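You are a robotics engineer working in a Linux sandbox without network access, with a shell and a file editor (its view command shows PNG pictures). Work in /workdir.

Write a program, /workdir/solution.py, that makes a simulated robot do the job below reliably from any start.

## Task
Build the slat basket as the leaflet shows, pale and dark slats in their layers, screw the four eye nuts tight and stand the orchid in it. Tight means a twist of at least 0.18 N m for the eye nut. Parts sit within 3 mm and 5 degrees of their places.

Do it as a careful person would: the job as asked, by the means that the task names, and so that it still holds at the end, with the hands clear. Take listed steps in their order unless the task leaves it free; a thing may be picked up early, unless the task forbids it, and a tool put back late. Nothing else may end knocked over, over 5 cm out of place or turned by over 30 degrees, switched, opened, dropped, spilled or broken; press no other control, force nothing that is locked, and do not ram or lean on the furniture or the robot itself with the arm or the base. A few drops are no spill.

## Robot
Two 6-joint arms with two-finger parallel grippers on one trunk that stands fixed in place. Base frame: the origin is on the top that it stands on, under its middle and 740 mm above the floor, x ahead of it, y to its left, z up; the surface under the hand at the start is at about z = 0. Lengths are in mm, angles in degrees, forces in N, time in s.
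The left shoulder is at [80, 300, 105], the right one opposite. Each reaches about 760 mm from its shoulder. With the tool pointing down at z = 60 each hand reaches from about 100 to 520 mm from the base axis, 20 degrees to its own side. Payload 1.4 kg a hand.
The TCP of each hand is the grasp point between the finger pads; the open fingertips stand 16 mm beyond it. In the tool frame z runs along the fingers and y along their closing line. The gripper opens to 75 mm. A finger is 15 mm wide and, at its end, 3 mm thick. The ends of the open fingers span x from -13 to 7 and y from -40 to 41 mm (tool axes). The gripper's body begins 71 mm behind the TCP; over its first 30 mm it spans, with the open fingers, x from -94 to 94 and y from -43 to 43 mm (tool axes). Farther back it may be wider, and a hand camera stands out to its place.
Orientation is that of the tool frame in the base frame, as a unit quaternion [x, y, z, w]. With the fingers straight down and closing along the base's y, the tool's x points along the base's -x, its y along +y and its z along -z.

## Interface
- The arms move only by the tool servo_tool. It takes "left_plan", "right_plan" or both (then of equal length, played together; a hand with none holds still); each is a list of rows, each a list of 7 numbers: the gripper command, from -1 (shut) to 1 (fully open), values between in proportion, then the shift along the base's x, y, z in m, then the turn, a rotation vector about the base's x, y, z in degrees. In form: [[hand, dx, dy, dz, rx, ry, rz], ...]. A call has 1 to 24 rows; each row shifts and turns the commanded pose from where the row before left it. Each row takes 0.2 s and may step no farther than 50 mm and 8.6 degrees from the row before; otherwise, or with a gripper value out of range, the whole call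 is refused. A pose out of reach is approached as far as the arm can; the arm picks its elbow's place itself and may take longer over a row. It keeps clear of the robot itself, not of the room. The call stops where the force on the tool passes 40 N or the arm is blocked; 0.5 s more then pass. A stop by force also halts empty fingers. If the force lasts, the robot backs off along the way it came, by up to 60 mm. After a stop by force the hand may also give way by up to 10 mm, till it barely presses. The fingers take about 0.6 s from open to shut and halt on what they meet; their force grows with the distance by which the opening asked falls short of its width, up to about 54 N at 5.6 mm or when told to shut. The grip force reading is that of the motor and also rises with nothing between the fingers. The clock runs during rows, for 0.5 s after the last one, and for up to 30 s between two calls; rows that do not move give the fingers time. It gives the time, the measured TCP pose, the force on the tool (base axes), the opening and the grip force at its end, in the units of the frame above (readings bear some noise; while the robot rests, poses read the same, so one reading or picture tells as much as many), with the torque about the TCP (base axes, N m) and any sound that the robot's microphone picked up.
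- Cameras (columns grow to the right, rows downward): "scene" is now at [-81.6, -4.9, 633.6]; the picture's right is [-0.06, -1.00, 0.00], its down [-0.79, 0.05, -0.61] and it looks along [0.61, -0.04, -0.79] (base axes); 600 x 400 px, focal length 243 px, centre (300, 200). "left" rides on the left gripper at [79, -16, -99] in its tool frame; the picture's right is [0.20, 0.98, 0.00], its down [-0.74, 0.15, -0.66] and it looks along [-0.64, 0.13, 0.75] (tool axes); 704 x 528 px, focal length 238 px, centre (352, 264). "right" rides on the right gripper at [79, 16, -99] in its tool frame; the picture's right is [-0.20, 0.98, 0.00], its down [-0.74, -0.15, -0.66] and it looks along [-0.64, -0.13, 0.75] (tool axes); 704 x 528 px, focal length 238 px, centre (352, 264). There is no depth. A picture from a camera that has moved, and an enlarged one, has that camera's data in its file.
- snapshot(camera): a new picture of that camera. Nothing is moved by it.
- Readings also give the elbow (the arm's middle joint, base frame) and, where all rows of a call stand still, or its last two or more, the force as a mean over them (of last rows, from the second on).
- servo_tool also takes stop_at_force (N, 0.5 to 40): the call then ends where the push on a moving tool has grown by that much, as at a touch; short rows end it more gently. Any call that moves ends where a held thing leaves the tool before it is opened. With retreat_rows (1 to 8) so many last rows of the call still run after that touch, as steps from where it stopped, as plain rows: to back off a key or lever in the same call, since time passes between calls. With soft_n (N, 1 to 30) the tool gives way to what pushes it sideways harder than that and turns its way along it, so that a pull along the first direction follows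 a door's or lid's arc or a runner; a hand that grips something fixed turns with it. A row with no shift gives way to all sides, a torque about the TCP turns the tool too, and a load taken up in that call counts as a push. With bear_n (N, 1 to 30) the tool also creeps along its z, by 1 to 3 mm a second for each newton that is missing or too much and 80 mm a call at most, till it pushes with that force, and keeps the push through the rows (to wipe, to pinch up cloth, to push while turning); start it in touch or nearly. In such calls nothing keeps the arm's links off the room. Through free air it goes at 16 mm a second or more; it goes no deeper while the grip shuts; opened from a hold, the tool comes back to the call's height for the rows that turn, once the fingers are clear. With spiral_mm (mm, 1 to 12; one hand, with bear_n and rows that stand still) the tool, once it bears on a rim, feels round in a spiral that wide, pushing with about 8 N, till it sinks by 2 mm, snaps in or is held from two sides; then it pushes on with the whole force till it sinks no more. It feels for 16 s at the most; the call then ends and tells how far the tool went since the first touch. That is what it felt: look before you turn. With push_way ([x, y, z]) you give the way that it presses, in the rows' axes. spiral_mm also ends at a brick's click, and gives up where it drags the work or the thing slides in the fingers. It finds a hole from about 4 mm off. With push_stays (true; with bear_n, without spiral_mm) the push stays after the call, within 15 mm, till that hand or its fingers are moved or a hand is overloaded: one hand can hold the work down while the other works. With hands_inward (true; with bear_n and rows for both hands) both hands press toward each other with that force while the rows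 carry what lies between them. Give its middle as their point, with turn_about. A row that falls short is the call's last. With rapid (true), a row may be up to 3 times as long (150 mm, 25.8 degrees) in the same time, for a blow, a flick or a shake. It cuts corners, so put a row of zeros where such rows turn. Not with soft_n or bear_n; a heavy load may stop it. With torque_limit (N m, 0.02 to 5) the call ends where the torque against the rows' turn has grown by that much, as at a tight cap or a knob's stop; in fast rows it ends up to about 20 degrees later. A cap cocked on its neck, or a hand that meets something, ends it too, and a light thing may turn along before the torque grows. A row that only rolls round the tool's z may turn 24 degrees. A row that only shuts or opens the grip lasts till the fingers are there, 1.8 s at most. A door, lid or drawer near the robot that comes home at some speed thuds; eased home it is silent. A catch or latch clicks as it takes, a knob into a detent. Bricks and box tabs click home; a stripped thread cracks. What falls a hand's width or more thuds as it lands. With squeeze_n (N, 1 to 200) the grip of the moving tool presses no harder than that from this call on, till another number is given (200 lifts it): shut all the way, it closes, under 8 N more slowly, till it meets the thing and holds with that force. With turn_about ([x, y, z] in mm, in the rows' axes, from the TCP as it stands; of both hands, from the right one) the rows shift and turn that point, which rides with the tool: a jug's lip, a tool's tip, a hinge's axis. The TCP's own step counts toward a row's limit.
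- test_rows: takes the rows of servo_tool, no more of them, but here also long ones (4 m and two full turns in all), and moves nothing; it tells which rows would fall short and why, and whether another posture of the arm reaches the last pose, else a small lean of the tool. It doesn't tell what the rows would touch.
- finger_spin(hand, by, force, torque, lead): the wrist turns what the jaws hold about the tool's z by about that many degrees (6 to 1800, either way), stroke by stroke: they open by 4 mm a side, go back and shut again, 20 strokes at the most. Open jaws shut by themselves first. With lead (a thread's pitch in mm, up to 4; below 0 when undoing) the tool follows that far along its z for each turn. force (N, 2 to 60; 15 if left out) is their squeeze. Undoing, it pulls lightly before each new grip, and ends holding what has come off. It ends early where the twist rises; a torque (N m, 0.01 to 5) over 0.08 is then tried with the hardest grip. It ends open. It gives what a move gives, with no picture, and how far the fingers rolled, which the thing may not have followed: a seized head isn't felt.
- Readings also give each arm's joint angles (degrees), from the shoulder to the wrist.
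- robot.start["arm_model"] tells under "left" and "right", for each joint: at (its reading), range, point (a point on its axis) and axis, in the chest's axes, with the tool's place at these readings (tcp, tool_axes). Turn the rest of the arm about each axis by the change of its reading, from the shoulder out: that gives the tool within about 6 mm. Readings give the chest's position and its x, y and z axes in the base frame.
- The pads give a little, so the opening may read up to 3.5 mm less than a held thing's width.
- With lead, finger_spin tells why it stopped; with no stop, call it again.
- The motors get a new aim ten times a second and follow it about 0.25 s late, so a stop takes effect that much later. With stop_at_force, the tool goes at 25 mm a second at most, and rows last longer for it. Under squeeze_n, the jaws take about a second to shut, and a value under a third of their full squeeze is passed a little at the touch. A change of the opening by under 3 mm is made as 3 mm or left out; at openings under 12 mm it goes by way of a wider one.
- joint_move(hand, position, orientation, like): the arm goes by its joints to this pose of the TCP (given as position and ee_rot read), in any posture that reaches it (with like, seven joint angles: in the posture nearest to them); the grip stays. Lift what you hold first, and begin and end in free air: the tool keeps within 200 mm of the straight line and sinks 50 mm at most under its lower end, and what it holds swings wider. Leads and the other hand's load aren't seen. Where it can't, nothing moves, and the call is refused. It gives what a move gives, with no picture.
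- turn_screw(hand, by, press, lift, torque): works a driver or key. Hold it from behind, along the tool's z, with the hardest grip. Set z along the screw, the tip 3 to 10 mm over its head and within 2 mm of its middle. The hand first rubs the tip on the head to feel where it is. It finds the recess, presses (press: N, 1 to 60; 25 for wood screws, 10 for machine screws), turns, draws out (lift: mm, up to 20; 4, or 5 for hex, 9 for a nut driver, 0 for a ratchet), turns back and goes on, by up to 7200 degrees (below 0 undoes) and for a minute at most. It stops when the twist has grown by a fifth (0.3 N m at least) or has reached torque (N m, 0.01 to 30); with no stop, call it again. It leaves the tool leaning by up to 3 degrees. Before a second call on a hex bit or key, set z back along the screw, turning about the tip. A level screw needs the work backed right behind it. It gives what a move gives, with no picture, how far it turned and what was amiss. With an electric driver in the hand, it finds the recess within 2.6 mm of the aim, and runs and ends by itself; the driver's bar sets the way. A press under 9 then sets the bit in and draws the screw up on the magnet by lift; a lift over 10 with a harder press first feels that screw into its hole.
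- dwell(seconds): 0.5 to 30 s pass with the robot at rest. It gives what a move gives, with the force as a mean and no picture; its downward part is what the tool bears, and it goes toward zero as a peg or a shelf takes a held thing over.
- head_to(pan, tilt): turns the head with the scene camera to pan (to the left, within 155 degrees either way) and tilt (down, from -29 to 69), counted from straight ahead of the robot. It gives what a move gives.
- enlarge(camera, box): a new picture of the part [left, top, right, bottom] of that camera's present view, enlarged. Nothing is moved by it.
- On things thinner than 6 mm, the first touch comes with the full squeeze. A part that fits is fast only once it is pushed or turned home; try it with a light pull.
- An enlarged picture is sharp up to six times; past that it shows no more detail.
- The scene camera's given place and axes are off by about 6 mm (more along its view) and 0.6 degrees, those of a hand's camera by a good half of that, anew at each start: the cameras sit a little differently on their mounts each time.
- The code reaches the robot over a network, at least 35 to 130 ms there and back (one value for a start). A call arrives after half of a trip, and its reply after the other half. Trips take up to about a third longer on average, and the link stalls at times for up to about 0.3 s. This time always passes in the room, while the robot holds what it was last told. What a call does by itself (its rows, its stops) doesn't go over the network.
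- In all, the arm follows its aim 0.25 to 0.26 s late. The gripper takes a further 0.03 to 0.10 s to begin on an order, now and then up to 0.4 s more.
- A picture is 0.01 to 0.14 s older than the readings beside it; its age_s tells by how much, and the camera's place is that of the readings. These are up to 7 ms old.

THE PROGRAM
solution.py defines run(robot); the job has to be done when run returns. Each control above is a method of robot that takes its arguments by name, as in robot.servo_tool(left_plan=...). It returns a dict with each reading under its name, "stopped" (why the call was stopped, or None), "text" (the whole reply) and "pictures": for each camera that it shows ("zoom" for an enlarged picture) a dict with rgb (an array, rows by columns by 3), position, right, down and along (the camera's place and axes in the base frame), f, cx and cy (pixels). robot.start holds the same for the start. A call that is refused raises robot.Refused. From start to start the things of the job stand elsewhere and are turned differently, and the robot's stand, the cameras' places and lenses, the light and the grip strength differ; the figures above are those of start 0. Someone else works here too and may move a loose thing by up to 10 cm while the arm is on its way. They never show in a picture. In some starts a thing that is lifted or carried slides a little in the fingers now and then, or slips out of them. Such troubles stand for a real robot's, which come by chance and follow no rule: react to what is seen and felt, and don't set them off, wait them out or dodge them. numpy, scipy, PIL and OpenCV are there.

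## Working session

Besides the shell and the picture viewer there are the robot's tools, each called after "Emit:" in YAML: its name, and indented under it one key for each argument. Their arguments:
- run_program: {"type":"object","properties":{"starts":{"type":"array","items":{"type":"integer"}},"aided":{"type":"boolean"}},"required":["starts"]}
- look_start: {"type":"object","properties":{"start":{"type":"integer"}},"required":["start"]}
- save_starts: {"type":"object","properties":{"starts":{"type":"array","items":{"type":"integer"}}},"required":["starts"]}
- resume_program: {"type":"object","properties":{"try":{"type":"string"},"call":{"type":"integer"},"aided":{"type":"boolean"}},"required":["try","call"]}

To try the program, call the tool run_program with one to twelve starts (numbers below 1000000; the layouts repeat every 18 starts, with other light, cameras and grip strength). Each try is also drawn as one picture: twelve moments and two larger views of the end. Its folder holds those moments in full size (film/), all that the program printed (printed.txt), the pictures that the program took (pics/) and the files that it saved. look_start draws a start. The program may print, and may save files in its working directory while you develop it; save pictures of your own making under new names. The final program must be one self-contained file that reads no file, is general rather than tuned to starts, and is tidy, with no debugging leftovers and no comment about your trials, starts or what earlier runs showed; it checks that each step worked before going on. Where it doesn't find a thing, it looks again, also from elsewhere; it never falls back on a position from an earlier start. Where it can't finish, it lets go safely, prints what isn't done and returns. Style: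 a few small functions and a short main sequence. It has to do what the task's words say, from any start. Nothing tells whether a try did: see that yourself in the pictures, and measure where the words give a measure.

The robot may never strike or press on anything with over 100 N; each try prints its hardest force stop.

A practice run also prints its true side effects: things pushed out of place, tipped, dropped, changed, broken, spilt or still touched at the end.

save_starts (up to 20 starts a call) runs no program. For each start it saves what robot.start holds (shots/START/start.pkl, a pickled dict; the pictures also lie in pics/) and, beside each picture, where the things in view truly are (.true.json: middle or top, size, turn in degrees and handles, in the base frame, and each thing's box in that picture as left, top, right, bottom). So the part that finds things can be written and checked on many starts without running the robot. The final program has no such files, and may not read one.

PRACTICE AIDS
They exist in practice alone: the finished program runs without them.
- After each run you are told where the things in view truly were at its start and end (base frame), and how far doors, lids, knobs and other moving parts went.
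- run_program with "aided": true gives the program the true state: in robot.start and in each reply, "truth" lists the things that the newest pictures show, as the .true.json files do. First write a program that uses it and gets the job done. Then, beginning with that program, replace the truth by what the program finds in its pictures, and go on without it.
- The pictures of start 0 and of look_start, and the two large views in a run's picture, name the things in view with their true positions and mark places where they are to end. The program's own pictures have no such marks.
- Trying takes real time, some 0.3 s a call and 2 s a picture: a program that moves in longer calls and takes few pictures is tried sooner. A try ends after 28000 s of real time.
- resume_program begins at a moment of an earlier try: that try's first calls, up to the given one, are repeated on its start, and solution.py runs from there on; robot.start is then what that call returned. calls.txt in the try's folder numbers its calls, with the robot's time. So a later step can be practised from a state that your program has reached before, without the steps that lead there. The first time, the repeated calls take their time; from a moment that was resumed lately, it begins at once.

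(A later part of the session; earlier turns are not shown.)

```bash
cd /workdir/dev/src; cat 20_vision.py; sed -n 1,140p 40_arm.py
```

```text
# ---------------------------------------------------------------- pictures

TABLE, PALE, DARK, GREY, LEAF, BLACK, SHADE, LIGHT, ANY = range(9)
HUES = np.array([[0.0, 0.0], [0.29, 0.22], [0.45, 0.15], [0.11, -0.12], [-0.2, 0.6]], np.float32)


def chroma(rgb, blur=0.8):
    light = np.log(cv2.GaussianBlur(rgb.astype(np.float32), (0, 0), blur) + 4)
    return light[..., :2] - light[..., 1:]


def table_hue(rgb):
    """The hue of the table, which is the greenest large thing in the near part of a picture."""
    hue = chroma(rgb, 1.5).reshape(-1, 2)
    return np.median(hue[hue[:, 0] < np.percentile(hue[:, 0], 30) + 0.04], axis=0)


def given_pose(picture):
    axes = Rot.from_matrix(np.array([picture["right"], picture["down"], picture["along"]]).T)
    return pose(axes.as_matrix(), picture["position"])


def pixels(image, uv):
    flat = uv.reshape(-1, uv.shape[-2], 2).astype(np.float32)
    out = cv2.remap(image, flat[..., 0], flat[..., 1], cv2.INTER_LINEAR, borderMode=cv2.BORDER_REPLICATE)
    return out.reshape(uv.shape[:-1] + image.shape[2:])


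class Lens:
    """A camera at its pose, and the parts of its picture that are hidden."""

    def __init__(self, picture, camera):
        self.f, self.centre = picture["f"], np.array([picture["cx"], picture["cy"]]) - 0.5
        self.pose, self.hidden = camera, np.zeros(picture["rgb"].shape[:2], np.uint8)

    def project(self, P):
        return self.f * P[..., :2] / np.maximum(P[..., 2:], 1.0) + self.centre

    def spots(self, P):
        """Where points of the base frame lie in the picture."""
        return self.project(apply(inv(self.pose), P))

    def rays(self, uv):
        return np.concatenate([(uv - self.centre) / self.f, np.ones_like(uv[..., :1])], -1)

    def ground(self, uv, z):
        """Where the rays of these pixels come down to the height z."""
        rays = self.rays(np.asarray(uv, float)) @ self.pose[:3, :3].T
        return self.pose[:3, 3] + rays * (z - self.pose[2, 3]) / np.minimum(rays[..., 2:], -1e-3)

    def shows(self, uv, border=3):
        h, w = self.hidden.shape
        u, v = np.moveaxis(np.round(np.clip(uv, -1, 9999)).astype(int), -1, 0)
        inside = (u >= border) & (v >= border) & (u < w - border) & (v < h - border)
        return inside & (self.hidden[v.clip(0, h - 1), u.clip(0, w - 1)] == 0)

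    def box_round(self, points, margin):
        """The part of the picture to enlarge for these points, with a margin in pixels."""
        full = np.array(self.hidden.shape[::-1])
        uv, parts = self.spots(points).clip(0, full), np.gcd(*full)
        low, high = uv.min(0) - margin, uv.max(0) + margin
        size = full // parts * int(np.clip(max((high - low) / full) * parts, parts / 6 + 1, parts))
        corner = np.clip((low + high - size) / 2, 0, full - size).astype(int)
        return [*corner.tolist(), *(corner + size).tolist()]

    def hide(self, points, margin=1.0):
        """Leave out what the hull of these points covers, widened by a margin (mm)."""
        P = apply(inv(self.pose), points)
        P = P[P[:, 2] > 5]
        if len(P) > 2:
            hull = cv2.convexHull(np.clip(self.project(P), -9999, 9999).astype(np.int32))
            cv2.fillConvexPoly(self.hidden, hull, 1)
            cv2.polylines(self.hidden, [hull], True, 1, int(min(2 * margin * self.f / P[:, 2].mean(), 200)) + 3)


class View(Lens):
    """A picture, with each pixel's shade and its likeness to the table, the woods, metal, leaves and black mesh."""

    def __init__(self, picture, camera, tint):
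        super().__init__(picture, camera)
        self.rgb = picture["rgb"].astype(np.float32)
        hue = chroma(self.rgb) - tint
        far = np.stack([((hue[..., 0] - a) / 0.06) ** 2 + ((hue[..., 1] - b) / 0.09) ** 2 for a, b in HUES])
        like = np.exp(-0.5 * np.minimum(far - far.min(0), 40)).astype(np.float32)
        like, light = like / like.sum(0), self.rgb.mean(-1)
        table = np.median(np.append(light[like[TABLE] > 0.7], 90))
        mesh = cv2.GaussianBlur(cv2.morphologyEx(light, cv2.MORPH_OPEN, np.ones((5, 5))), (0, 0), 0.8) / table
        red = np.clip((self.rgb[..., 0] - self.rgb[..., 1]) / table / 0.08 - 0.5, 0, 1)
        black, shade = np.clip((0.54 - mesh) / 0.2, 0, 1) * (1 - red) * (1 - like[LEAF]), -np.log(self.rgb[..., 0] + 8)
        self.like = np.dstack([*like, black, shade]).astype(np.float32)

    def lens(self):
        """The view without its picture, which takes much room."""
        lens = Lens({"f": self.f, "cx": 0, "cy": 0, "rgb": self.rgb}, self.pose)
        lens.centre, lens.hidden = self.centre, self.hidden
        return lens

    def tone(self, tone, uv):
        return pixels(self.like[..., tone], uv)


# ---------------------------------------------------------------- outlines
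# A rim is a point on a body's outline, the outline's direction there and the way out of the body.

BEVEL = 1.0


def first_hit(boxes, eye, rays):
    """For each ray, the run to the first box (rows: middle, half size, tone) and that box's tone."""
    rays = np.where(np.abs(rays) < 1e-9, 1e-9, rays)[:, None]
    a, b = (boxes[:, :3] - boxes[:, 3:6] - eye) / rays, (boxes[:, :3] + boxes[:, 3:6] - eye) / rays
    near, far = np.minimum(a, b).max(-1), np.maximum(a, b).min(-1)
    near = np.where((near < far) & (far > 0), near, np.inf)
    run = near.min(1)
    return run, np.where(np.isfinite(run), boxes[near.argmin(1), 6], TABLE).astype(int)


def rounded(core, way, hint, radius, eye):
    """The rims where the line of sight grazes a round edge about these core points."""
    out = unit(np.cross(way, core - eye))
    out = out * np.where((out * hint).sum(-1, keepdims=True) < 0, -1, 1)
    return np.stack([core + radius * out, np.broadcast_to(way, core.shape), out], 1)


def box_rims(box, eye, step, thin):
    """A box's outline, but for the edges behind a face that is seen under a thinner angle than this."""
    middle, half = box[:3], box[3:6] - BEVEL
    beyond = {(axis, sign): sign * (eye[axis] - middle[axis]) - half[axis] for axis in range(3) for sign in (-1, 1)}
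    out, far = [np.zeros((0, 3, 3))], np.linalg.norm(eye - middle)
    for (axis, i, j), si, sj in itertools.product(itertools.permutations(range(3)), (-1, 1), (-1, 1)):
        if beyond[i, si] > 0 >= beyond[j, sj] and (j != 2 or 2 * half[j] * beyond[i, si] > thin * far ** 2):
            t = np.linspace(1.5 - half[axis], half[axis] - 1.5, max(3, int(2 * half[axis] / step)))
            corner = si * AXES[i] + sj * AXES[j]
            out.append(rounded(middle + corner * half + t[:, None] * AXES[axis], AXES[axis], corner, BEVEL, eye))
    return np.concatenate(out)


def cone_rims(foot, top, radii, eye, count):
    """The two sides of an upright cylinder or slim cone."""
    core, side = np.linspace(foot, top, count), np.cross(AXES[2], np.subtract(foot, eye))
    return np.concatenate([rounded(core, AXES[2], s * side, np.linspace(*radii, count)[:, None], eye) for s in (-1, 1)])


def end_rims(radius, z, up, eye, count=36):
    """The round edge of a body's upper (up = 1) or lower (-1) end, where it is part of the outline."""
    out, core = circle(1, 0, count), circle(radius, z, count)
    keep = (((eye - core) * out).sum(1) > 0) != (up * (eye[2] - z) > 0)
    return rounded(core, np.cross(AXES[2], out), out + up * AXES[2], 0, eye)[keep]


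def normals(view, X, rims):
    """Rims of a body at X (camera frame): their places, their pixels and their outward ways in the picture."""
    P = apply(X, rims[:, 0])
    uv = view.project(P)
    along, outward = (view.project(P + 0.1 * rims[:, k] @ X[:3, :3].T) - uv for k in (1, 2))
    n = unit(along[:, ::-1] * [1, -1])
    return P, uv, n * np.sign((n * outward).sum(1, keepdims=True))


def outline(view, X, boxes, posts=(), step=4.0, first=0):
    """The visible rims of boxes (from the first on) and grey posts at X, with the tones inside and outside of them."""
    eye = inv(X)[:3, 3]
    parts = [(box_rims(box, eye, step, 4.0 / view.f), box[6]) for box in boxes[first:]]
    parts += [(cone_rims(foot, top, (radius, radius), eye, 7), GREY) for foot, top, radius in posts]
    rims = np.concatenate([r for r, _ in parts])
    inner = np.concatenate([np.full(len(r), tone, int) for r, tone in parts])
    P, uv, n = normals(view, X, rims)
    keep = (P[:, 2] > 20) & view.shows(uv) & (first_hit(boxes, eye, rims[:, 0] + 0.6 * rims[:, 2] - eye)[0] > 0.99)
    beside = [uv + (step + 0.5 * view.f / P[:, 2:]) * n for step in (0.5, 3.0)]
    outer = [first_hit(boxes, eye, view.rays(spots) @ X[:3, :3])[1] for spots in beside]
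    keep &= (outer[0] == outer[1]) & (outer[0] != inner)
    return rims[keep], inner[keep], outer[0][keep]


def plain_outline(view, X, rims, tone, outer=ANY):
    P = apply(X, rims[:, 0])
    keep = (P[:, 2] > 20) & view.shows(view.project(P))
    return rims[keep], np.full(keep.sum(), tone), np.broadcast_to(outer, len(rims))[keep]


def contrast(view, uv, n, inner, outer, offsets):
    """How well each rim's two tones meet at these offsets along its normal, from 0 to 1. A mirror has any tone."""
    def tones(steps):
        return sum(pixels(view.like, uv[:, None] + (offsets + s)[:, None] * n[:, None]) for s in steps) / len(steps)

    within, beyond, rows = tones((-1.2, -2.4)), tones((1.2, 2.4)), np.arange(len(uv))
    darker = (beyond - within)[..., SHADE] / 0.25
    if (inner == ANY).all():
        return np.maximum(np.abs(darker), np.abs((beyond - within)[..., [PALE, DARK]].sum(-1))).clip(0, 1)
    other = np.select([outer[:, None] == each for each in (ANY, SHADE, LIGHT)],
                      [1 - beyond[rows, :, inner], darker.clip(0, 1), (-darker).clip(0, 1)],
                      beyond[rows, :, np.minimum(outer, GREY)])
    return within[rows, :, inner] * other


def match(view, uv, n, inner, outer, reach):
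    """The offset of the picture's edge from each rim, and a weight for it."""
    offsets, near = np.arange(-reach, reach + 0.01, 0.5), np.arange(-2.5, 2.51, 0.25)
    good = contrast(view, uv, n, inner, outer, offsets)
    rough = offsets[(good * np.exp(-0.5 * (offsets / reach) ** 2)).argmax(1)]
    line = uv[:, None] + (rough[:, None] + near)[..., None] * n[:, None]
    change = pixels(view.rgb, line + 0.7 * n[:, None]) - pixels(view.rgb, line - 0.7 * n[:, None])
    wood_on_table = (inner < GREY) & ((outer == TABLE) | (outer == ANY) & (view.tone(TABLE, line[:, -1]) > 0.5))
    slope = np.where(wood_on_table[:, None], change[..., 1] - change[..., 0], np.linalg.norm(change, axis=-1))
    slope = np.maximum(slope - 0.55 * slope.max(1, keepdims=True), 0) + 1e-9
    offset = rough + (slope * near).sum(1) / slope.sum(1)
    return offset, good.max(1) * (good.max(1) > 0.25) * view.shows(uv + offset[:, None] * n)


class Fit:
    """A body moved from a guess till its edges lie on the picture's.

    prior is the information on the guess in the body's frame. Gives the pose, the information
    that the picture added, and the share of the rims in view that was found."""

    def __init__(self, view, guess, edges, prior, reaches=(8, 4, 2)):
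        start = X = inv(view.pose) @ guess
        self.gained, self.share = np.zeros((6, 6)), 0.0
        self.count = 0  #DBG
        for reach in reaches:
            rims, inner, outer = edges(view, X)
            if len(rims) < 8:
                self.share = 0.0
                break
            _, uv, n = normals(view, X, rims)
            offset, weight = match(view, uv, n, inner, outer, reach)
            for scale in reach * np.array([0.7, 0.4, 0.3, 0.3]):
                P = apply(X, rims[:, 0])
                miss = offset + ((uv - view.project(P)) * n).sum(1)
                g = view.f / P[:, 2:] * np.c_[n, -(n * P[:, :2]).sum(1) / P[:, 2]] @ X[:3, :3]
                J, w = np.c_[g, np.cross(rims[:, 0], g)], weight / (1 + (miss / scale) ** 2) ** 2
                self.gained = J.T @ (w[:, None] * J)
                X = X @ nudge(np.linalg.solve(self.gained + prior, J.T @ (w * miss) - prior @ twist(inv(start) @ X)))
            self.share = np.mean((weight > 0) & (np.abs(miss) < 0.75 * reach))
            self.count = len(rims)  #DBG
        self.seen, self.pose = X, view.pose @ X


def best_fit(view, guesses, edges, prior, reaches=(8, 4, 2)):
    return max((Fit(view, guess, edges, prior, reaches) for guess in guesses), key=lambda fit: fit.share)


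def slide(view, guess, edges, reach):
    """Swing a body about the camera by up to reach pixels, to where its outline falls best on the picture."""
    X = inv(view.pose) @ guess
    rims, inner, outer = edges(view, X)
    if len(rims) < 8:
        return guess
    some = slice(None, None, len(rims) // 250 + 1)
    _, uv, n = normals(view, X, rims[some])
    moves, rows = grid(*2 * [np.arange(-reach, reach + 1, 2.0)]), np.arange(len(uv))
    soft = cv2.GaussianBlur(view.like, (0, 0), 1.5)
    own = pixels(soft, (uv - 3 * n)[:, None] + moves)[rows, :, inner[some]]
    other = pixels(soft, (uv + 3 * n)[:, None] + moves)[rows, :, np.minimum(outer[some], GREY)]
    a, b = unit(view.rays(uv.mean(0) + np.array([[0, 0], moves[(own * other).sum(0).argmax()]])))
    return view.pose @ nudge(np.r_[0, 0, 0, np.cross(a, b)]) @ X


# ---------------------------------------------------------------- an arm

APEX = np.array([6.0, 1.5, TIP])  # the fingertip's corner that the hand's camera sees foremost
JOINTS, STAND, CAMERA = slice(0, 18), slice(18, 24), slice(24, 30)
USUAL_ERRORS = np.r_[np.zeros(6), 0, 0.08, 0.08, 0.55, 1.5, 0, 0, 0, 0, 0.15, 0, 0, np.zeros(12)]
ERROR_RANGES = np.r_[0.7, 1.2, 1.2, 4, 3, 4,  # the joints' offsets
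                     0.01, 0.06, 0.1, 0.3, 0.6, 0.01,  # their sag for each N m
                     0.01, 0.1, 0.01, 0.2, 0.1, 0.05,  # their play toward the load
                     20, 6, 4, DEG, DEG, 1e-4,  # the foot's shift and lean
                     2.5, 2.5, 5, 0.35 * DEG, 0.35 * DEG, 0.35 * DEG]  # the camera's place on the hand
JOINT_PLAY = np.array([0.15, 0.06, 0.06, 0.08, 0.1, 0.1]) * DEG
RUN_UP = np.array([1.2, 0, 0, 0, 1.5, 1.5]) * DEG
BLOCKED = 8.0  # a greater lag than this is not friction's
PARKED = np.array([0, -15, 94, 81, 90, 0]) * DEG


class Arm:
    """One arm. Its motors' readings are off by errors that are learnt from pictures.

    Methods take and give true poses. As the motors read poses, sent is their command, and aim is where
    it is expected to take them against friction."""

    def __init__(self, robot, hand):
        self.robot, self.hand, self.reply = robot, hand, robot.start
        self.picture = robot.start["pictures"][hand]
        self.tint, self.mount = table_hue(self.picture["rgb"][:220]), inv(self.read()) @ given_pose(self.picture)
        self.expected, self.certainty = USUAL_ERRORS.copy(), np.diag(ERROR_RANGES ** -2.0)
        self.aim = self.sent = self.read()
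        self.opening, self.mask_margin, self.parked = OPEN, 7.0, PARKED
        self.held, self.held_width = None, 0.0  # the kind of the thing in the hand with its pose there, and its width
        self.set_errors(USUAL_ERRORS)

    def set_errors(self, errors):
        self.errors, self.foot = errors, FOOT[self.hand] + errors[STAND][:3]
        self.stand = shift(*FOOT[self.hand]) @ nudge(errors[STAND]) @ shift(*-FOOT[self.hand])
        self.camera = self.mount @ nudge(errors[CAMERA])

    def value(self, name):
        return np.array(self.reply[f"{self.hand}_{name}"], float)

    def read(self):
        return pose(Rot.from_quat(self.value("ee_rot")).as_matrix(), self.value("position"))

    def error_terms(self, q):
        load = weight_torques(self.hand, q + DEG * self.errors[:6])
        return DEG * np.c_[np.eye(6), np.diag(load), np.diag(np.tanh(load / 0.05))]

    def true_joints(self, q):
        return q + self.error_terms(q) @ self.errors[JOINTS]

    def motor_joints(self, true):
        q = true - DEG * self.errors[:6]
        for _ in range(2):
            q = q + true - self.true_joints(q)
        return q

    def chain(self, q):
        places, axes, T = chain(self.hand, q)
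        return apply(self.stand, places), axes @ self.stand[:3, :3].T, self.stand @ T

    def fk(self, q):
        return self.stand @ fk(self.hand, q)

    def ik(self, T):
        return ik(self.hand, inv(self.stand) @ T)

    def joints(self):
        return self.true_joints(ik(self.hand, self.read()))

    def where(self):
        return self.fk(self.joints())

    def leeway(self, q):
        return min(leeway(q), leeway(q - DEG * self.errors[:6]))

    def own_gap(self, q):
        return own_gap(self.hand, q - DEG * self.errors[:6]) if q[2] > 110 * DEG else np.inf

    def lens(self, T, opening):
        """What the hand's camera would see from this tool pose."""
        lens = Lens(self.picture, T @ self.camera)
        for hull in hand_hulls(opening):
            lens.hide(apply(T, hull))
        return lens

    def zoom_box(self, T, points, margin):
        return Lens(self.picture, T @ self.camera).box_round(points, margin)

    def shoot(self, box=None):
        if box is None:
            return self.robot.snapshot(camera=self.hand)["pictures"][self.hand]
        return self.robot.enlarge(camera=self.hand, box=box)["pictures"]["zoom"]

    def look(self, points=None, margin=12):
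        """A view from the hand's camera, enlarged to these points if any are given, with the hand left out."""
        T = self.where()
        view = View(self.shoot(None if points is None else self.zoom_box(T, points, margin)),
                    T @ self.camera, self.tint)
        for hull in hand_hulls(self.value("width")):
            view.hide(apply(T, hull), self.mask_margin)
        DEV.view(self, view)  #DBG
        return view

    def rows_to(self, T):
        """The rows that take the aim to a pose, as few as may be."""
        start, grip = self.aim, float(np.clip(2 * self.opening / OPEN - 1, -1, 1))
        count = int(max(apart(start, T) / 48, turned(start, T) / (8.4 * DEG))) + 1
        for goal in (between(start, T, (k + 1) / count) for k in range(count)):
            step = np.round(goal[:3, 3] - self.aim[:3, 3], 1)
            turn = np.round(Rot.from_matrix(goal[:3, :3] @ self.aim[:3, :3].T).as_rotvec(degrees=True), 2)
            self.aim, self.sent = (pose(Rot.from_rotvec(turn * DEG).as_matrix() @ X[:3, :3], X[:3, 3] + step)
                                   for X in (self.aim, self.sent))
            yield [grip, *(step / 1000).tolist(), *turn.tolist()]

    def within_limits(self, q):
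        """The aim for these motor angles, held back where its command would pass a joint's limit."""
        ahead = ik(self.hand, self.sent) - ik(self.hand, self.aim)
        return fk(self.hand, np.clip(q + ahead, LOW + 0.7 * DEG, HIGH - 0.7 * DEG) - ahead)

    def play(self, joints, **options):
        """Send the motors through these joint angles, a row each. Gives the reason of a stop, if any."""
        rows = (row for q in joints for row in self.rows_to(self.within_limits(q)))
        while some := list(itertools.islice(rows, 24)):
            self.reply = self.robot.servo_tool(**{self.hand + "_plan": some}, **options)
            if self.reply["stopped"] or "out of reach" in self.reply["text"]:
                self.aim = self.sent = self.read()
                say("stop", self.hand, self.reply["stopped"] or [l for l in self.reply["text"].split("\n") if "out of reach" in l])  #DBG
                return self.reply["stopped"] or "its way is out of reach"
            if "leant" in self.reply["text"]: say("LEANT", [l for l in self.reply["text"].split("\n") if "leant" in l])  #DBG
        return None

    def make_up(self, share):
        """From now on send the motors farther by this share of what they lag behind."""
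        if apart(self.sent, self.read()) > 16:
            raise Mishap(f"the {self.hand} arm is held up")
        self.aim = between(self.aim, self.read(), share)

    def start_afresh(self):
```

```bash
cd /workdir/dev/src; grep -n -i "orchid\|pot_" 30_things.py 70_handling.py | cut -c1-160; cat ../devlib.py; cat ../off.py; cat ../go.py
```

```text
30_things.py:19:POT_FOOT, POT_WAIST, POT_RIM, POT_HEIGHT, ORCHID_HEIGHT = 22.3, 23.5, 26.8, 72.0, 146.0
30_things.py:31:def pot_edges(view, X):
30_things.py:33:    return plain_outline(view, X, np.r_[cone_rims((0, 0, 2), (0, 0, 52), (POT_FOOT, POT_WAIST), eye, 16),
30_things.py:34:                                        end_rims(POT_FOOT, 0, -1, eye)], BLACK, LIGHT)
30_things.py:37:def pot_rim_edges(view, X):
30_things.py:40:    return plain_outline(view, X, np.stack([circle(POT_RIM, POT_HEIGHT, 72), np.cross(AXES[2], out), out], 1), GREY)
30_things.py:44:    """The outline of one of the orchid's leaves: ribbons that bend outward, the lowest the most, in a flat fan."""
30_things.py:107:class Orchids(Outlined):
30_things.py:108:    """The pot tells where an orchid stands, and the leaves how it is turned."""
30_things.py:137:class FallenOrchids(Orchids):
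30_things.py:147:        """A standing orchid can look like this too, so the sighting is made to count for less than one of that."""
30_things.py:267:ORCHID = Orchids(grid(range(-60, 61, 3), range(-60, 61, 3), [0]),
30_things.py:268:                 "orchid", BLACK, pot_edges, [0, 0, ORCHID_HEIGHT / 2, 42, 30, ORCHID_HEIGHT / 2], pose(),
30_things.py:271:FALLEN_ORCHID = FallenOrchids(grid(range(-6, 79, 6), range(-36, 37, 6), np.arange(0, 360, 10) * DEG),
30_things.py:272:                              "orchid", BLACK, pot_edges, ORCHID.box, pose(ry(-87 * DEG), (0, 0, POT_FOOT)),
30_things.py:276:STOCK = {"pale slat": 8, "dark slat": 6, "eye nut": 4, "orchid": 1}
30_things.py:277:AS_SUPPLIED = (*SLATS.values(), FLAT_NUT, ORCHID)
30_things.py:278:AS_BUILT = (*SLATS.values(), UPRIGHT_NUT, ORCHID)
30_things.py:279:KINDS = (*AS_SUPPLIED, EDGEWISE_NUT, UPRIGHT_NUT, FALLEN_ORCHID)
70_handling.py:79:def pot_grips(yaws, tilts):
70_handling.py:82:        tool = pose(pointing(yaw, tilt), (0, 0, POT_HEIGHT - 3)) @ shift(1, 0, -7)
70_handling.py:100:         ORCHID: cheapest_first(pot_grips(range(-36, 37, 9), (22, 26, 30, 35, 42, 50))),
70_handling.py:101:         FALLEN_ORCHID: cheapest_first(righting_grips(FALLEN_ORCHID, (-66, 0, 13), 68, 50.5))}
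70_handling.py:105:               ORCHID: cheapest_first(GRIPS[ORCHID], pot_grips(range(-90, 90, 10), [57])),
70_handling.py:106:               FALLEN_ORCHID: cheapest_first(lying_grips(FALLEN_ORCHID, BY_POT))}
70_handling.py:127:        self.slant = (6.0 if kind.name == ORCHID.name else 0.6) if slant is None else slant
70_handling.py:200:def spot_of(thing, cost=0.0):
70_handling.py:206:    return spot_of(Thing(spot.kind, spot.pose))
70_handling.py:211:    site, spot = copy.copy(site), spot_of(thing)
70_handling.py:220:    return best_move(site, RELAY_GRIPS[thing.kind], [spot_of(thing)], list(itertools.islice(spots, 200)), limit)
70_handling.py:227:        if near and (other.kind is ORCHID or handy(site, thing, 8, things=rest)):
70_handling.py:272:    return best_move(site, cheapest_first(tipping_grips()), [spot_of(thing)], spots, 14)
70_handling.py:284:        sources = [spot_of(t, k / 10 + t.failures) for k, t in enumerate(t for t in things if t.kind is kind)]
70_handling.py:325:        move, here = Move(site, arm, move.grip, spot_of(thing), move.target), arm.where()


import pickle, time as _time, os, traceback
np.set_printoptions(precision=2, suppress=True, linewidth=200)
class Dev:
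    """development recorder"""
    wrong = (0, 0, 0); n = 0; pics = 0; t = 0.0; f = None
    def wrap(self, robot):
        self._r = robot; self.start = robot.start; self.Refused = robot.Refused
        self.f = open('log.pkl', 'wb'); self.put('start', {}, robot.start); self.out = open('say.txt', 'w'); self.t0 = _time.time()
        return self
    def put(self, name, kw, r):
        d = {k: v for k, v in r.items() if k != 'pictures'}
        d['pictures'] = {c: {k: v for k, v in p.items() if k != 'rgb'} for c, p in r.get('pictures', {}).items()}
        self.t = r.get('time', self.t)
        if self.f: pickle.dump((self.n, name, kw, d), self.f); self.f.flush()
    def view(self, arm, view):
        view.n = self.n
        self.put('note:view', dict(hand=arm.hand, pose=view.pose, tool=arm.where(), tint=arm.tint, width=float(arm.value('width')), margin=arm.mask_margin), {})
    def name(self, k): return {UPRIGHT_NUT: 'upright', EDGEWISE_NUT: 'edgewise', FALLEN_ORCHID: 'fallen'}.get(k, k.name)
    def note(self, name, **kw): self.put('note:' + name, kw, {})
    def tips(self, arm, bright, found):
        im = np.repeat(np.clip(bright, 0, 255)[..., None], 3, 2).astype(np.uint8)
        for p in found: cv2.circle(im, tuple(np.round(p).astype(int).tolist()), 2, (0, 0, 255), -1)
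        cv2.imwrite(f'tips_{arm.hand}.jpg', im)
    def keep(self, name, views): self.note(name, ns=[v.n for v in views], hidden=[np.packbits(v.hidden) for v in views])
    def save(self, site, tag):
        nm = self.name
        def thing(t): return (nm(t.kind), t.pose, t.score, t.failures)
        d = {k: v for k, v in site.__dict__.items() if k not in ('arms', 'calibration', 'things', 'built', 'dice', 'move', 'robot', 'shunned')}
        d['things'] = [thing(t) for t in site.things]; d['built'] = [(nm(k), T) for k, T in site.built]
        d['arms'] = [{k: (v if k != 'held' or v is None else (nm(v[0]), v[1])) for k, v in a.__dict__.items() if k != 'robot'} for a in site.arms]
        for a in d['arms']: a['reply'] = {k: v for k, v in a['reply'].items() if k != 'pictures'}; a['picture'] = dict(a['picture'], rgb=a['picture']['rgb'].shape)
        d['jig'] = site.jig; d['sights'] = [(a.hand, *r) for a, *r in site.calibration.sights]
        import gzip; pickle.dump(d, gzip.open(f'state_{tag}_{self.n}.pkl', 'wb', 1)); say('saved', tag, self.n)
    def load(self, robot, path):
        import gzip; d = pickle.load(gzip.open(path, 'rb')); kinds = {self.name(k): k for k in KINDS}
        site = Site.__new__(Site); site.arms = []; site.robot = robot; site.move = None; site.shunned = []
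        for a in d.pop('arms'):
            arm = Arm.__new__(Arm); arm.__dict__.update(dict(sent=a['aim'], parked=PARKED, held_width=0.0), **a); arm.robot = robot; arm.picture['rgb'] = np.zeros(arm.picture['rgb'], np.uint8); site.arms.append(arm)
            if arm.held: arm.held = (kinds[arm.held[0]], arm.held[1])
        by = {a.hand: a for a in site.arms}
        site.calibration = Calibration(site.arms); site.calibration.jig = d.pop('jig'); site.calibration.sights = [(by[h], *r) for h, *r in d.pop('sights')]
        site.things = []
        for k, T, s, f in d.pop('things'): site.things.append(Thing(kinds[k], T, s)); site.things[-1].failures = f
        site.built = [(kinds[k], T) for k, T in d.pop('built')]; site.dice = np.random.default_rng(1); site.__dict__.update(d)
        return site
    def __getattr__(self, name):
        if name.startswith('_') or name == 'out': raise AttributeError(name)
        fn = getattr(self._r, name)
        def call(**kw):
            self.n += 1
            r = fn(**kw); self.put(name, kw, r); return r
        return call
DEV = Dev()
def say(*a):
    s = ' '.join(str(round(float(x), 2)) if isinstance(x, (float, np.floating)) else str(x) for x in a)
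    if hasattr(DEV, 'out'): print(f'[{DEV.n} {DEV.t:.0f}s {_time.time() - DEV.t0:.0f}r]', s, file=DEV.out, flush=True)
    else: print(s)
"""offline helpers"""
import sys; sys.path.insert(0,'/workdir/dev')
import mk, glob, json, time
from PIL import Image
exec(mk.lib())
from data import log, pics
from mont import mont
def R(run): return run if '_' in str(run) else os.path.basename(glob.glob(f'/workdir/runs/{int(run):03d}_*')[0])
def state(run,tag):
    fs=sorted(glob.glob(f'/workdir/runs/{run}/state_{tag}_*.pkl'),key=lambda f:int(f.split('_')[-1][:-4]))
    return DEV.load(None,fs[-1])
def each_view(run,ns=None):
    L=log(run);notes={n:kw for n,name,kw,r in L if name=='note:view'}
    for n,c,z,p,r in pics(run):
        if n in notes and (ns is None or n in ns):
            k=notes[n];p['rgb']=np.array(Image.open(p['file']).convert('RGB'));v=View(p,k['pose'],k['tint']);v.n=n;v.tool=k['tool'];v.hand=k['hand'];v.width=k['width']
            for hull in hand_hulls(k['width']): v.hide(apply(k['tool'],hull),k['margin'])
            yield v
def views(run,ns=None): return {v.n:v for v in each_view(run,ns)}
def survey_views(run):
    K=[kw for n,name,kw,r in log(run) if name in ('note:views','note:survey')];H={n:h for k in K for n,h in zip(k['ns'],k['hidden'])}
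    for v in each_view(run,H):
        v.hidden=np.unpackbits(H[v.n]).reshape(v.hidden.shape);yield v
def truth(i):
    T={}
    for f in glob.glob(f'/workdir/shots/{i%18}/pics/*.true.json'):
        for t in json.load(open(f))['things']: T[(t['name'],tuple(t['centre']))]=t
    return list(T.values())
def overlay(v,items=(),s=1,gamma=.75,hid=True):
    im=cv2.resize((255*(v.rgb/255)**gamma).astype(np.uint8),None,fx=s,fy=s,interpolation=cv2.INTER_CUBIC)
    if hid: cv2.drawContours(im,cv2.findContours(cv2.resize(v.hidden,None,fx=s,fy=s),cv2.RETR_LIST,cv2.CHAIN_APPROX_NONE)[0],-1,(0,200,255),1)
    for T,edges in items:
        X=inv(v.pose)@T;rims=edges(v,X)[0]
        for u,w in v.project(apply(X,rims[:,0])): cv2.circle(im,(int(((u+.5)*s-.5)*8),int(((w+.5)*s-.5)*8)),7,(255,0,255),-1,cv2.LINE_AA,3)
    return im
def mapimg(site,s=2):
    im=np.zeros(MAP_SIZE+(3,),np.uint8);im[site.seen>0]=(130,130,130);im[site.bare>0]=(100,120,100);im[site.bare>.3*site.seen]=(70,110,80);im[site.room[0]<0]=(200,60,60);im[site.room[1]<0]=(230,130,60)
    out=(site.walls-MAP[...,:2]@WALL_WAYS.T).min(-1)<0;im[out]=im[out]//2+np.array([0,0,100],np.uint8)
    im=cv2.resize(im,None,fx=s,fy=s,interpolation=cv2.INTER_NEAREST)
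    col={'pale slat':(255,255,0),'dark slat':(255,120,0),'eye nut':(0,255,255),'orchid':(255,0,255)}
    def box(T,b,c): cv2.polylines(im,[cv2.convexHull((((apply(T,corners(b))[:,:2]-MAP_CORNER)/CELL+.5)*s)[:,::-1].astype(np.int32))],True,c,1)
    for t in site.things: box(t.pose,t.kind.box,col[t.kind.name])
    box(site.jig,JIG_BOXES[0],(255,255,255))
    return np.ascontiguousarray(im[::-1,::-1])
def compare(site,i):
    out=[]
    for t in truth(i):
        c=[x for x in site.things if x.kind.name in t['name']]
        if not c: out.append(('MISS',t['name']));continue
        x=min(c,key=lambda x:np.linalg.norm(apply(x.pose,x.kind.box[:3])[:2]-t['centre'][:2]));out.append(np.linalg.norm(apply(x.pose,x.kind.box[:3])[:2]-t['centre'][:2]).round(1).item())
    return out
def drawnut(v,T,s=1,im=None):
    im=overlay(v,s=s) if im is None else im;ring=circle(1,0,48)[:,[0,2,1]]
    for P in (ring*14,ring*8,circle(9,-15,40),circle(9,-25,40)):
        cv2.polylines(im,[((v.spots(apply(T,P))+.5)*s*8-4).astype(np.int32)],True,(255,0,255),1,cv2.LINE_AA,3)
    return im
def state_before(run,n):
    fs=[f for f in glob.glob(f'/workdir/runs/{run}/state_*.pkl') if int(f.split('_')[-1][:-4])<=n]
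    return DEV.load(None,max(fs,key=lambda f:int(f.split('_')[-1][:-4])))
def label(im,t): cv2.putText(im,str(t),(5,22),0,.7,(255,255,0),2); return im
import re
def said(run):
    for l in open(f'/workdir/runs/{run}/say.txt'):
        m=re.match(r'\[(\d+) \S+ \S+\] (.*)',l)
        if m: yield int(m[1]),m[2]
def nums(s): return [float(x) for x in re.findall(r'-?\d+\.?\d*(?:e-?\d+)?',s)]
def vec(s): return [np.array(nums(x)) for x in re.findall(r'\[([^\[\]]*)\]',s)]
def carries(run):
    "per held slat: kind, nominal seat, measured seat, call of measure, [(call of sight, jig twist, basket twist)], probes, target"
    out=[];cur=None
    for n,l in said(run):
        if l.startswith('move'):
            mv=l;cur=None
        if l.startswith(' held') and 'slat' in mv and mv.endswith('True'):
            xz=vec(mv)[2]
            tilt=nums(mv.split(']')[-1])[0]
            g=min(GRIPS[SLATS[PALE]],key=lambda g:np.abs(g.tool[[0,2],3]-xz).sum()+.01*g.cost)
            cur=dict(kind=SLATS[PALE if 'pale' in mv else DARK],nominal=inv(g.tool),n=n,sights=[],probes=[],target=vec(mv)[1],hand=mv.split()[3],share=nums(l)[0])
            cur['seat']=cur['nominal']@(nudge(vec(l)[0]*[1,1,1,DEG,DEG,DEG]) if cur['share']>.4 else np.eye(4));out.append(cur)
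        if cur and l.startswith(' sight'): cur['sights'].append((n,*[v*[1,1,1,DEG,DEG,DEG] for v in vec(l)]))
        if cur and l.startswith(' probe'): cur['probes'].append((n,vec(l)[0],nums(l.split(']')[1])[0]))
        if l.startswith((' down','TROUBLE')): cur=None
    return out
def show(m): return m and f"{DEV.name(m.source.kind)} {m.arm.hand} cost {m.cost:.1f} ({m.take.cost:.1f},{m.give.cost:.1f}) {m.source.pose[:2,3].round()} -> {DEV.name(m.target.kind)} {m.target.pose[:3,3].round()} w {m.grip.width} tilt {np.arccos(-m.take.end[2,2])/DEG:.0f}/{np.arccos(-m.give.end[2,2])/DEG:.0f}"
def dry(site,kind,targets,n=5):
    for _ in range(n):
        t=time.time()
        try: m=plan(site,kind,targets)
        except Mishap as e: print('  MISHAP',e,round(time.time()-t)); return False
        print('  ',round(time.time()-t),'s',show(m),flush=True)
        if m.target in targets: return True
        site.things.remove(m.source.thing); site.things.append(Thing(m.target.kind,m.target.pose))
def orchid_targets(site): return [Spot(ORCHID, site.jig @ level(0, 0, FLOOR_TOP, yaw * DEG), rise=145, slant=0, cost=7 * (yaw != 90)) for yaw in (90, 60, 120, 30, 150, 0)]
def replay(run,site,arm,a,b):
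    "commanded tool poses (true joints) of each row in the calls a..b, starting from the reading before"
    last=None
    for n,name,kw,r in log(run):
        if name=='servo_tool' and a<=n<=b and arm.hand+'_plan' in kw:
            arm.reply=last; T=arm.read()
            for k,row in enumerate(kw[arm.hand+'_plan']):
                T=pose(Rot.from_rotvec(np.array(row[4:])*DEG).as_matrix()@T[:3,:3],T[:3,3]+1000*np.array(row[1:4]))
                yield n,k,arm.true_joints(ik(arm.hand,T))
        if 'left_position' in r: last=r
def truths(run):
    for n,name,kw,r in log(run):
        if r.get('truth'): yield n,r['truth']
def track(run,word,tol=6):
    last=None
    for n,tr in truths(run):
        for t in (tr['things'] if isinstance(tr,dict) else tr):
            if word in t['name']:
                if last is None or np.linalg.norm(np.subtract(t['centre'],last))>tol: print(n,np.round(t['centre']),t.get('turn'),end=' | '); last=t['centre']
    print()
"""go.py STATE CALL < body : dev build that resumes from a saved state"""
import sys,glob,textwrap,mk,os
st=glob.glob(sys.argv[1]);assert len(st)==1,st;st=os.path.abspath(st[0]);n=int(sys.argv[2]) if len(sys.argv)>2 else int(st.split('_')[-1][:-4])
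s=mk.source()+open(mk.here+'/devlib.py').read()+f'''
def run(robot):
    robot = DEV.wrap(robot); DEV.n = {n}; site = DEV.load(robot, {st!r}); L, R = site.arms
    try:
{textwrap.indent(sys.stdin.read(),8*' ')}
    except Exception:
        say(traceback.format_exc()); print(traceback.format_exc()[-400:])
'''
compile(s,'solution.py','exec');open('/workdir/solution.py','w').write(s);print('resume at',n)
```

```bash
cd /workdir/dev/src; sed -n 1,160p 30_things.py; sed -n 140,294p 40_arm.py
```

```text
# ---------------------------------------------------------------- the things of the job

SLAT, HOLE_RADIUS = np.array([0, 0, 0, 80.1, 8.85, 7.0]), 4.0
BOARD_TOP, ROD_PLACE, ROD_TOP, ROD_RADIUS, PITCH_OF_LAYERS = 7.8, 62.0, 128.8, 2.8, 14.0
FLOOR_TOP = BOARD_TOP + 2 * PITCH_OF_LAYERS
RODS = grid((-ROD_PLACE, ROD_PLACE), (-ROD_PLACE, ROD_PLACE), [ROD_TOP])
JIG_BOXES = np.array(
    [[0, 0, BOARD_TOP / 2, 108.1, 108.1, BOARD_TOP / 2, PALE]]
    + [[a * 79.7, b * 63.1, BOARD_TOP + 6, 7, 18.1, 6, PALE] for a in (-1, 1) for b in (-1, 1)]
    + [[a * 63.3, b * 88.2, BOARD_TOP + 6, 23.3, 7, 6, PALE] for a in (-1, 1) for b in (-1, 1)]
    + [[a * ROD_PLACE, 0, BOARD_TOP + 7, 8.8, 80.2, 7, DARK] for a in (-1, 1)]
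    + [[0, b * 27, FLOOR_TOP - 7, 70.5, 6.6, 7, DARK] for b in (-1, 0, 1)])
BASE_BOXES_FROM = 9
HOLES = grid((-ROD_PLACE, ROD_PLACE), [0], [SLAT[5]])
THREADS = [(rod - [0, 0, 16], rod - [0, 0, 2], ROD_RADIUS) for rod in RODS]
RING, TUBE, COLLAR, COLLAR_TOP, NUT_FOOT = 11.0, 3.0, 9.0, -15.0, -25.0  # heights from the ring's middle
POT_FOOT, POT_WAIST, POT_RIM, POT_HEIGHT, ORCHID_HEIGHT = 22.3, 23.5, 26.8, 72.0, 146.0
WELL_SEEN, POORLY_SEEN = 0.55, 0.3  # scores of sightings


def nut_distance(P):
    """How far points in an eye nut's frame lie outside of it."""
    x, y, z = np.moveaxis(P, -1, 0)
    ring = np.hypot(np.hypot(x, z) - RING, y) - TUBE
    side = np.hypot(x, y) - COLLAR + np.maximum(z - COLLAR_TOP, 0)
    return np.minimum(ring, np.maximum(side, np.maximum(NUT_FOOT - z, z - COLLAR_TOP - 3.5)))


def pot_edges(view, X):
    eye = inv(X)[:3, 3]
    return plain_outline(view, X, np.r_[cone_rims((0, 0, 2), (0, 0, 52), (POT_FOOT, POT_WAIST), eye, 16),
                                        end_rims(POT_FOOT, 0, -1, eye)], BLACK, LIGHT)


def pot_rim_edges(view, X):
    """The pot's rim from above, where with the gravel it makes a grey disc."""
    out = circle(1, 0, 72)
    return plain_outline(view, X, np.stack([circle(POT_RIM, POT_HEIGHT, 72), np.cross(AXES[2], out), out], 1), GREY)


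def leaf(rank, azimuth):
    """The outline of one of the orchid's leaves: ribbons that bend outward, the lowest the most, in a flat fan."""
    t = np.linspace(0, 1, 7)
    edge = np.c_[3 + (38 - 5.4 * rank) * t ** 1.6, 13.6 * np.sqrt(t - t * t), 69 + (43.6 + 5.7 * rank) * t ** 0.76]
    return np.r_[edge, edge[::-1] * [1, -1, 1]] @ rz(azimuth * DEG).T


LEAVES = np.array([leaf(*each) for each in enumerate((15, 185, -13, 159, -2, 184))])
FOLIAGE = np.array([0, 0, 105, 48, 48, 45])  # a box round the leaves, however they are turned


def collar_edges(view, X):
    """The sides of a nut's collar, its bevelled foot, and its upper rim but for the part behind the ring."""
    eye, out = inv(X)[:3, 3], circle(1, 0, 48)
    out = out[out[:, :2] @ unit(eye[:2]) > -0.3]
    sides = cone_rims((0, 0, NUT_FOOT + 1), (0, 0, COLLAR_TOP - 1), (COLLAR, COLLAR), eye, 10)
    top = np.stack([COLLAR * out + [0, 0, COLLAR_TOP], np.cross(AXES[2], out), out], 1)
    return plain_outline(view, X, np.r_[sides, end_rims(COLLAR, NUT_FOOT + 0.6, -1, eye, 48), top], ANY)


class Kind:
    """A sort of loose thing in one pose of rest; inside are points on it, outside points on the bench round it."""

    def __init__(self, name, tone, edges, box, rest, inside, outside):
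        self.name, self.tone, self.edges, self.box, self.rest = name, tone, edges, np.array(box, float), rest
        self.inside, self.outside = inside, outside
        self.skin = self.box[:3] + grid(*(np.linspace(-half, half, 2 + int(half / 4)) for half in self.box[3:]))

    def likeness(self, view, P):
        uv = view.spots(P)
        return np.where(view.shows(uv), view.tone(self.tone, uv), 0.4).astype(np.float32)

    def closely(self, view, T):
        """The pose from a close view, in which even the bench's height may be found a little off."""
        return T


class Outlined(Kind):
    """A kind that is found by its outline, after moves (along, across, yaw) have been tried from a likely spot."""

    slack = 4.0  # how far off the best of the moves may be

    def __init__(self, moves, *rest):
        super().__init__(*rest)
        self.moves = moves

    def find(self, view, spot):
        """The resting pose near this spot that agrees best with the picture, and how well."""
        along, across, yaw = self.moves.T[..., None]

        def likeness(P):
            flat = spot[0] + 1j * spot[1] + np.exp(1j * yaw) * (P[:, 0] + along + 1j * (P[:, 1] + across))
            return self.likeness(view, np.dstack([flat.real, flat.imag, np.broadcast_to(P[:, 2], flat.shape)])).mean(1)

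        scores = likeness(self.inside) - likeness(self.outside)
        along, across, yaw = self.moves[scores.argmax()]
        guess = level(spot[0], spot[1], 0, yaw) @ shift(along, across) @ self.rest
        if scores.max() < 0.45:
            return guess, 0.0
        reach = np.clip(self.slack * view.f / apart(view.pose, guess), 3, 16)
        fit = Fit(view, guess, self.edges, resting(guess), (reach, reach, max(reach / 2, 2), 2))
        return fit.pose, scores.max() * fit.share * (fit.share > 0.5)


class Orchids(Outlined):
    """The pot tells where an orchid stands, and the leaves how it is turned."""

    slack = 10.0

    def by_leaves(self, view, T):
        """The pose turned till the leaves and the green of the picture cover each other best, and how well they do."""
        box = view.spots(apply(T, corners(FOLIAGE))).clip(0, view.hidden.shape[::-1]).astype(int)
        window = tuple(slice(*span) for span in zip(box.min(0)[::-1], box.max(0)[::-1]))
        green, shown = view.like[window][..., LEAF], view.hidden[window] == 0

        def cover(X):
            drawn = np.zeros(np.add(shown.shape, 1), np.uint8)
            for spots in view.spots(apply(X, LEAVES)) - box.min(0):
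                cv2.fillPoly(drawn, [np.int32(8 * spots.clip(-9999, 9999))], 1, shift=3)
            return (drawn[:-1, :-1] * green)[shown].sum() / (np.maximum(drawn[:-1, :-1], green)[shown].sum() + 50)

        best = max((T @ level(0, 0, 0, turn * DEG) for turn in range(0, 360, 2)), key=cover)
        return best, cover(best)

    def find(self, view, spot):
        T, score = super().find(view, spot)
        T, cover = self.by_leaves(view, T) if score else (T, 0.0)
        score += cover / 3
        return T, score * (score > WELL_SEEN)

    def in_hand(self, view, T):
        return Fit(view, T, self.edges, spread([3, 3, 1.2], [2, 2, 1]), (16, 12, 8, 5, 3))


class FallenOrchids(Orchids):
    """Lying down, it is told by pot and leaves together, and how it has rolled does not matter."""

    def likeness(self, view, P):
        return np.minimum(super().likeness(view, P) + view.tone(LEAF, view.spots(P)), 1)

    def by_leaves(self, view, T):
        return T, super().by_leaves(view, T)[1]

    def find(self, view, spot):
        """A standing orchid can look like this too, so the sighting is made to count for less than one of that."""
        T, score = super().find(view, spot)
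        return T, min(score, WELL_SEEN + score / 20)


def slat_lines(half=(80.0, 8.9, 6.75)):
    """Points on a slat's edges and round its holes, each with the edge's direction and its two faces' normals."""
    for (axis, i, j), si, sj in itertools.product(((0, 1, 2), (1, 2, 0), (2, 0, 1)), (-1, 1), (-1, 1)):
        for along in np.arange(1 - half[axis], half[axis] - 0.9, 0.5):
            yield (si * AXES[i] + sj * AXES[j]) * half + along * AXES[axis], AXES[axis], si * AXES[i], sj * AXES[j]
    for hole, out in itertools.product(HOLES, circle(1, 0, 40)):
        yield [*hole[:2], half[2]] + (HOLE_RADIUS - 0.15) * out, np.cross(AXES[2], out), AXES[2], AXES[2]


    def start_afresh(self):
        """In free air: stop making up for any lag, and notice where the robot has cut the command short."""
        if apart(self.sent, self.read()) > 10 or turned(self.sent, self.read()) > 3 * DEG:
            say("RESYNC", apart(self.sent, self.read()), turned(self.sent, self.read()) / DEG)  #DBG
            self.sent = self.read()
        self.aim = self.sent

    def paced(self, waypoints, steps):
        """Motor joint angles along true waypoints, the tool going so many mm a row (and turning to match)."""
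        joints = np.array([ik(self.hand, self.aim)] + [self.motor_joints(q) for q in waypoints])
        poses = [fk(self.hand, q) for q in joints]
        rows = [max(apart(A, B), 300 * turned(A, B), 150 * np.abs(a - b).max()) / step + 1e-6
                for A, B, a, b, step in zip(poses, poses[1:], joints, joints[1:], np.resize(steps, len(waypoints)))]
        clock = np.r_[0, np.cumsum(rows)]
        ticks = np.linspace(0, clock[-1], int(clock[-1]) + 2)[1:]
        return list(np.array([np.interp(ticks, clock, column) for column in joints.T]).T)

    def follow(self, waypoints, steps, **options):
        joints = self.paced(waypoints, steps)
        stop = self.play(joints + joints[-1:], **options)
        if stop:
            raise Mishap(f"the {self.hand} arm was stopped: {stop}")
        if self.has_lost_load():
            raise Mishap(f"the {self.held[0].name} slipped out of the hand")

    def has_lost_load(self):
        return self.held and self.value("width") < min(self.held_width - 3, 0.6 * self.held_width)

    def line_to(self, T):
        start = self.fk(self.true_joints(ik(self.hand, self.aim)))
        return [self.ik(between(start, T, share)) for share in np.linspace(0, 1, 9)[1:]]

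    def straight(self, T, step=10.0, **options):
        self.follow(self.line_to(T), step, **options)

    def set_jaws(self, opening, rows=3):
        self.opening = opening
        self.play([ik(self.hand, self.aim)] * rows)
        return float(self.value("width"))

    def settle(self, T, step):
        """Go straight to T, and send the motors farther where friction leaves the tool behind. Gives the miss."""
        self.straight(T, step)
        for _ in range(2):
            say("  settle", self.where()[:3, 3] - T[:3, 3], self.value("contact_force"))  #DBG
            if 1.8 < apart(self.where(), T) < BLOCKED:
                self.make_up(0.8)
                self.straight(T, 2.0)
        return self.where()[:3, 3] - T[:3, 3]

    def arrive(self, T, within, marks=((0, 0, 0),), tries=4):
        """Come down to T with each joint turning the same way every time, and make up for what friction holds back,
        till these points of the tool's frame stand over their places."""
        for _ in range(tries):
            self.follow([self.ik(shift(z=10) @ T) + RUN_UP, self.ik(shift(z=3) @ T), self.ik(T)], [8, 4, 2])
            off = np.linalg.norm((apply(self.where(), marks) - apply(T, marks)) * [1, 1, 0.35], axis=1).max()
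            say("  arrive", off, (apply(self.where(), marks) - apply(T, marks)).ravel())  #DBG
            self.make_up(np.clip(off / 3, 0.4, 0.9))
            if off < within:
                break


# ---------------------------------------------------------------- calibration

def twists_of(places, axes, B):
    """The motions, in the frame B, of a unit turn about each of these axes, as columns."""
    places, axes = apply(inv(B), places), axes @ B[:3, :3]
    return np.c_[np.cross(places, axes), axes].T


def motions_of(T, B):
    """The motions, in the frame B, of unit shifts along and turns about the axes of T, as columns."""
    turns = twists_of(np.tile(T[:3, 3], (3, 1)), T[:3, :3].T, B)
    return np.c_[np.r_[turns[3:], np.zeros((3, 3))], turns]


def pose_doubt(arm, q, B):
    """The covariance, in the frame B, that the joints' play gives to what the hand's camera sees."""
    J = twists_of(*arm.chain(q)[:2], B) * JOINT_PLAY
    return J @ J.T + np.linalg.inv(spread(0.25, 0.04))


class Calibration:
    """Finds the arms' errors and the jig's pose that agree best with all sightings of the jig."""

    def __init__(self, arms):
        self.arms, self.sights, self.jig = arms, [], None

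    def add(self, arm, fit, rounds=2):
        if self.jig is None:
            self.jig = level(*fit.pose[:2, 3], 0, heading(fit.pose))
        doubt = np.linalg.inv(fit.gained + spread(30, 10)) + pose_doubt(arm, arm.joints(), fit.pose)
        self.sights.append((arm, ik(arm.hand, arm.read()), fit.seen, np.linalg.inv(doubt)))
        for _ in range(rounds):
            self.improve()

    def residual(self, arm, q, seen):
        """How far the jig should lie from where it was seen, and how that changes with the arm's errors."""
        places, axes, T = arm.chain(arm.true_joints(q))
        camera = T @ arm.camera
        J = np.c_[twists_of(places, axes, self.jig) @ arm.error_terms(q),
                  motions_of(shift(*arm.foot), self.jig), motions_of(camera, self.jig)]
        return twist(inv(camera @ seen) @ self.jig), -J

    def improve(self):
        own = {arm: slice(3 + 30 * k, 33 + 30 * k) for k, arm in enumerate(self.arms)}
        H, g = 1e-9 * np.eye(63), np.zeros(63)
        for arm in self.arms:
            H[own[arm], own[arm]], g[own[arm]] = arm.certainty, arm.certainty @ (arm.expected - arm.errors)
        for arm, q, seen, weight in self.sights:
            J = np.c_[np.eye(6)[:, [0, 1, 5]], np.zeros((6, 60))]
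            miss, J[:, own[arm]] = self.residual(arm, q, seen)
            weight = weight / np.sqrt(1 + miss @ weight @ miss / 30)
            H, g = H + J.T @ weight @ J, g - J.T @ weight @ miss
        step = np.linalg.solve(H, g)
        self.jig = self.jig @ level(step[0], step[1], 0, step[2])
        for arm in self.arms:
            arm.set_errors(arm.errors + step[own[arm]])


def fingertips(arm):
    return np.concatenate(both_fingers(APEX[None], arm.value("width")))


def apex_pixel(bright, expected, way):
    """The foremost point of the dark finger that points this way near the expected pixel."""
    uv = np.dstack(np.meshgrid(np.arange(bright.shape[1]), np.arange(bright.shape[0])))
    near, ahead = np.linalg.norm(uv - expected, axis=-1) < 0.13 * bright.shape[1], (uv - expected) @ way
    finger, behind = np.percentile(bright[near & (ahead < 0)], 4), np.median(bright[near])
    _, labels, stats, _ = cv2.connectedComponentsWithStats(np.uint8(near & (bright < 0.6 * finger + 0.4 * behind)))
    dark = labels == 1 + stats[1:, cv2.CC_STAT_AREA].argmax()
    tip = uv[dark & (ahead > ahead[dark].max() - 2.5)].mean(0)
    return tip + way * (ahead[dark].max() - (tip - expected) @ way + 0.5)


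def learn_fingertips(arm, pictures):
    """Correct the camera's place on the hand by the fingertips, the one thing that is dark in all these pictures."""
    bright = cv2.GaussianBlur(np.sort([p["rgb"].max(-1) for p in pictures], axis=0)[-2].astype(np.float32), (0, 0), 1)
    tips = fingertips(arm)

    def spots(error, points=tips):
        return Lens(pictures[0], arm.mount @ nudge(error)).spots(points)

    error = arm.errors[CAMERA]
    ways = unit(spots(error) - spots(error, tips * [0, 1.1, 0]))
    found = np.array([apex_pixel(bright, spot, way) for spot, way in zip(spots(error), ways)])
    DEV.tips(arm, bright, found)  #DBG
    J = np.array([(spots(error + 1e-4 * e) - spots(error)).ravel() / 1e-4 for e in np.eye(6)]).T
    miss, noise = (found - spots(error)).ravel() + J @ error, 0.6 * pictures[0]["f"] / 800
    weight = np.linalg.inv(noise ** 2 * np.eye(4) + 0.3 ** 2 * J[:, :3] @ J[:, :3].T)
    certainty = arm.certainty[CAMERA, CAMERA] + J.T @ weight @ J
    estimate = np.linalg.solve(certainty, J.T @ weight @ miss)
    if (miss - J @ estimate) @ weight @ miss < 40:
        arm.expected[CAMERA], arm.certainty[CAMERA, CAMERA], arm.mask_margin = estimate, certainty, 1.5
    say("tips", arm.hand, error[:3], estimate[:3], (miss - J @ estimate) @ weight @ miss)  #DBG
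```

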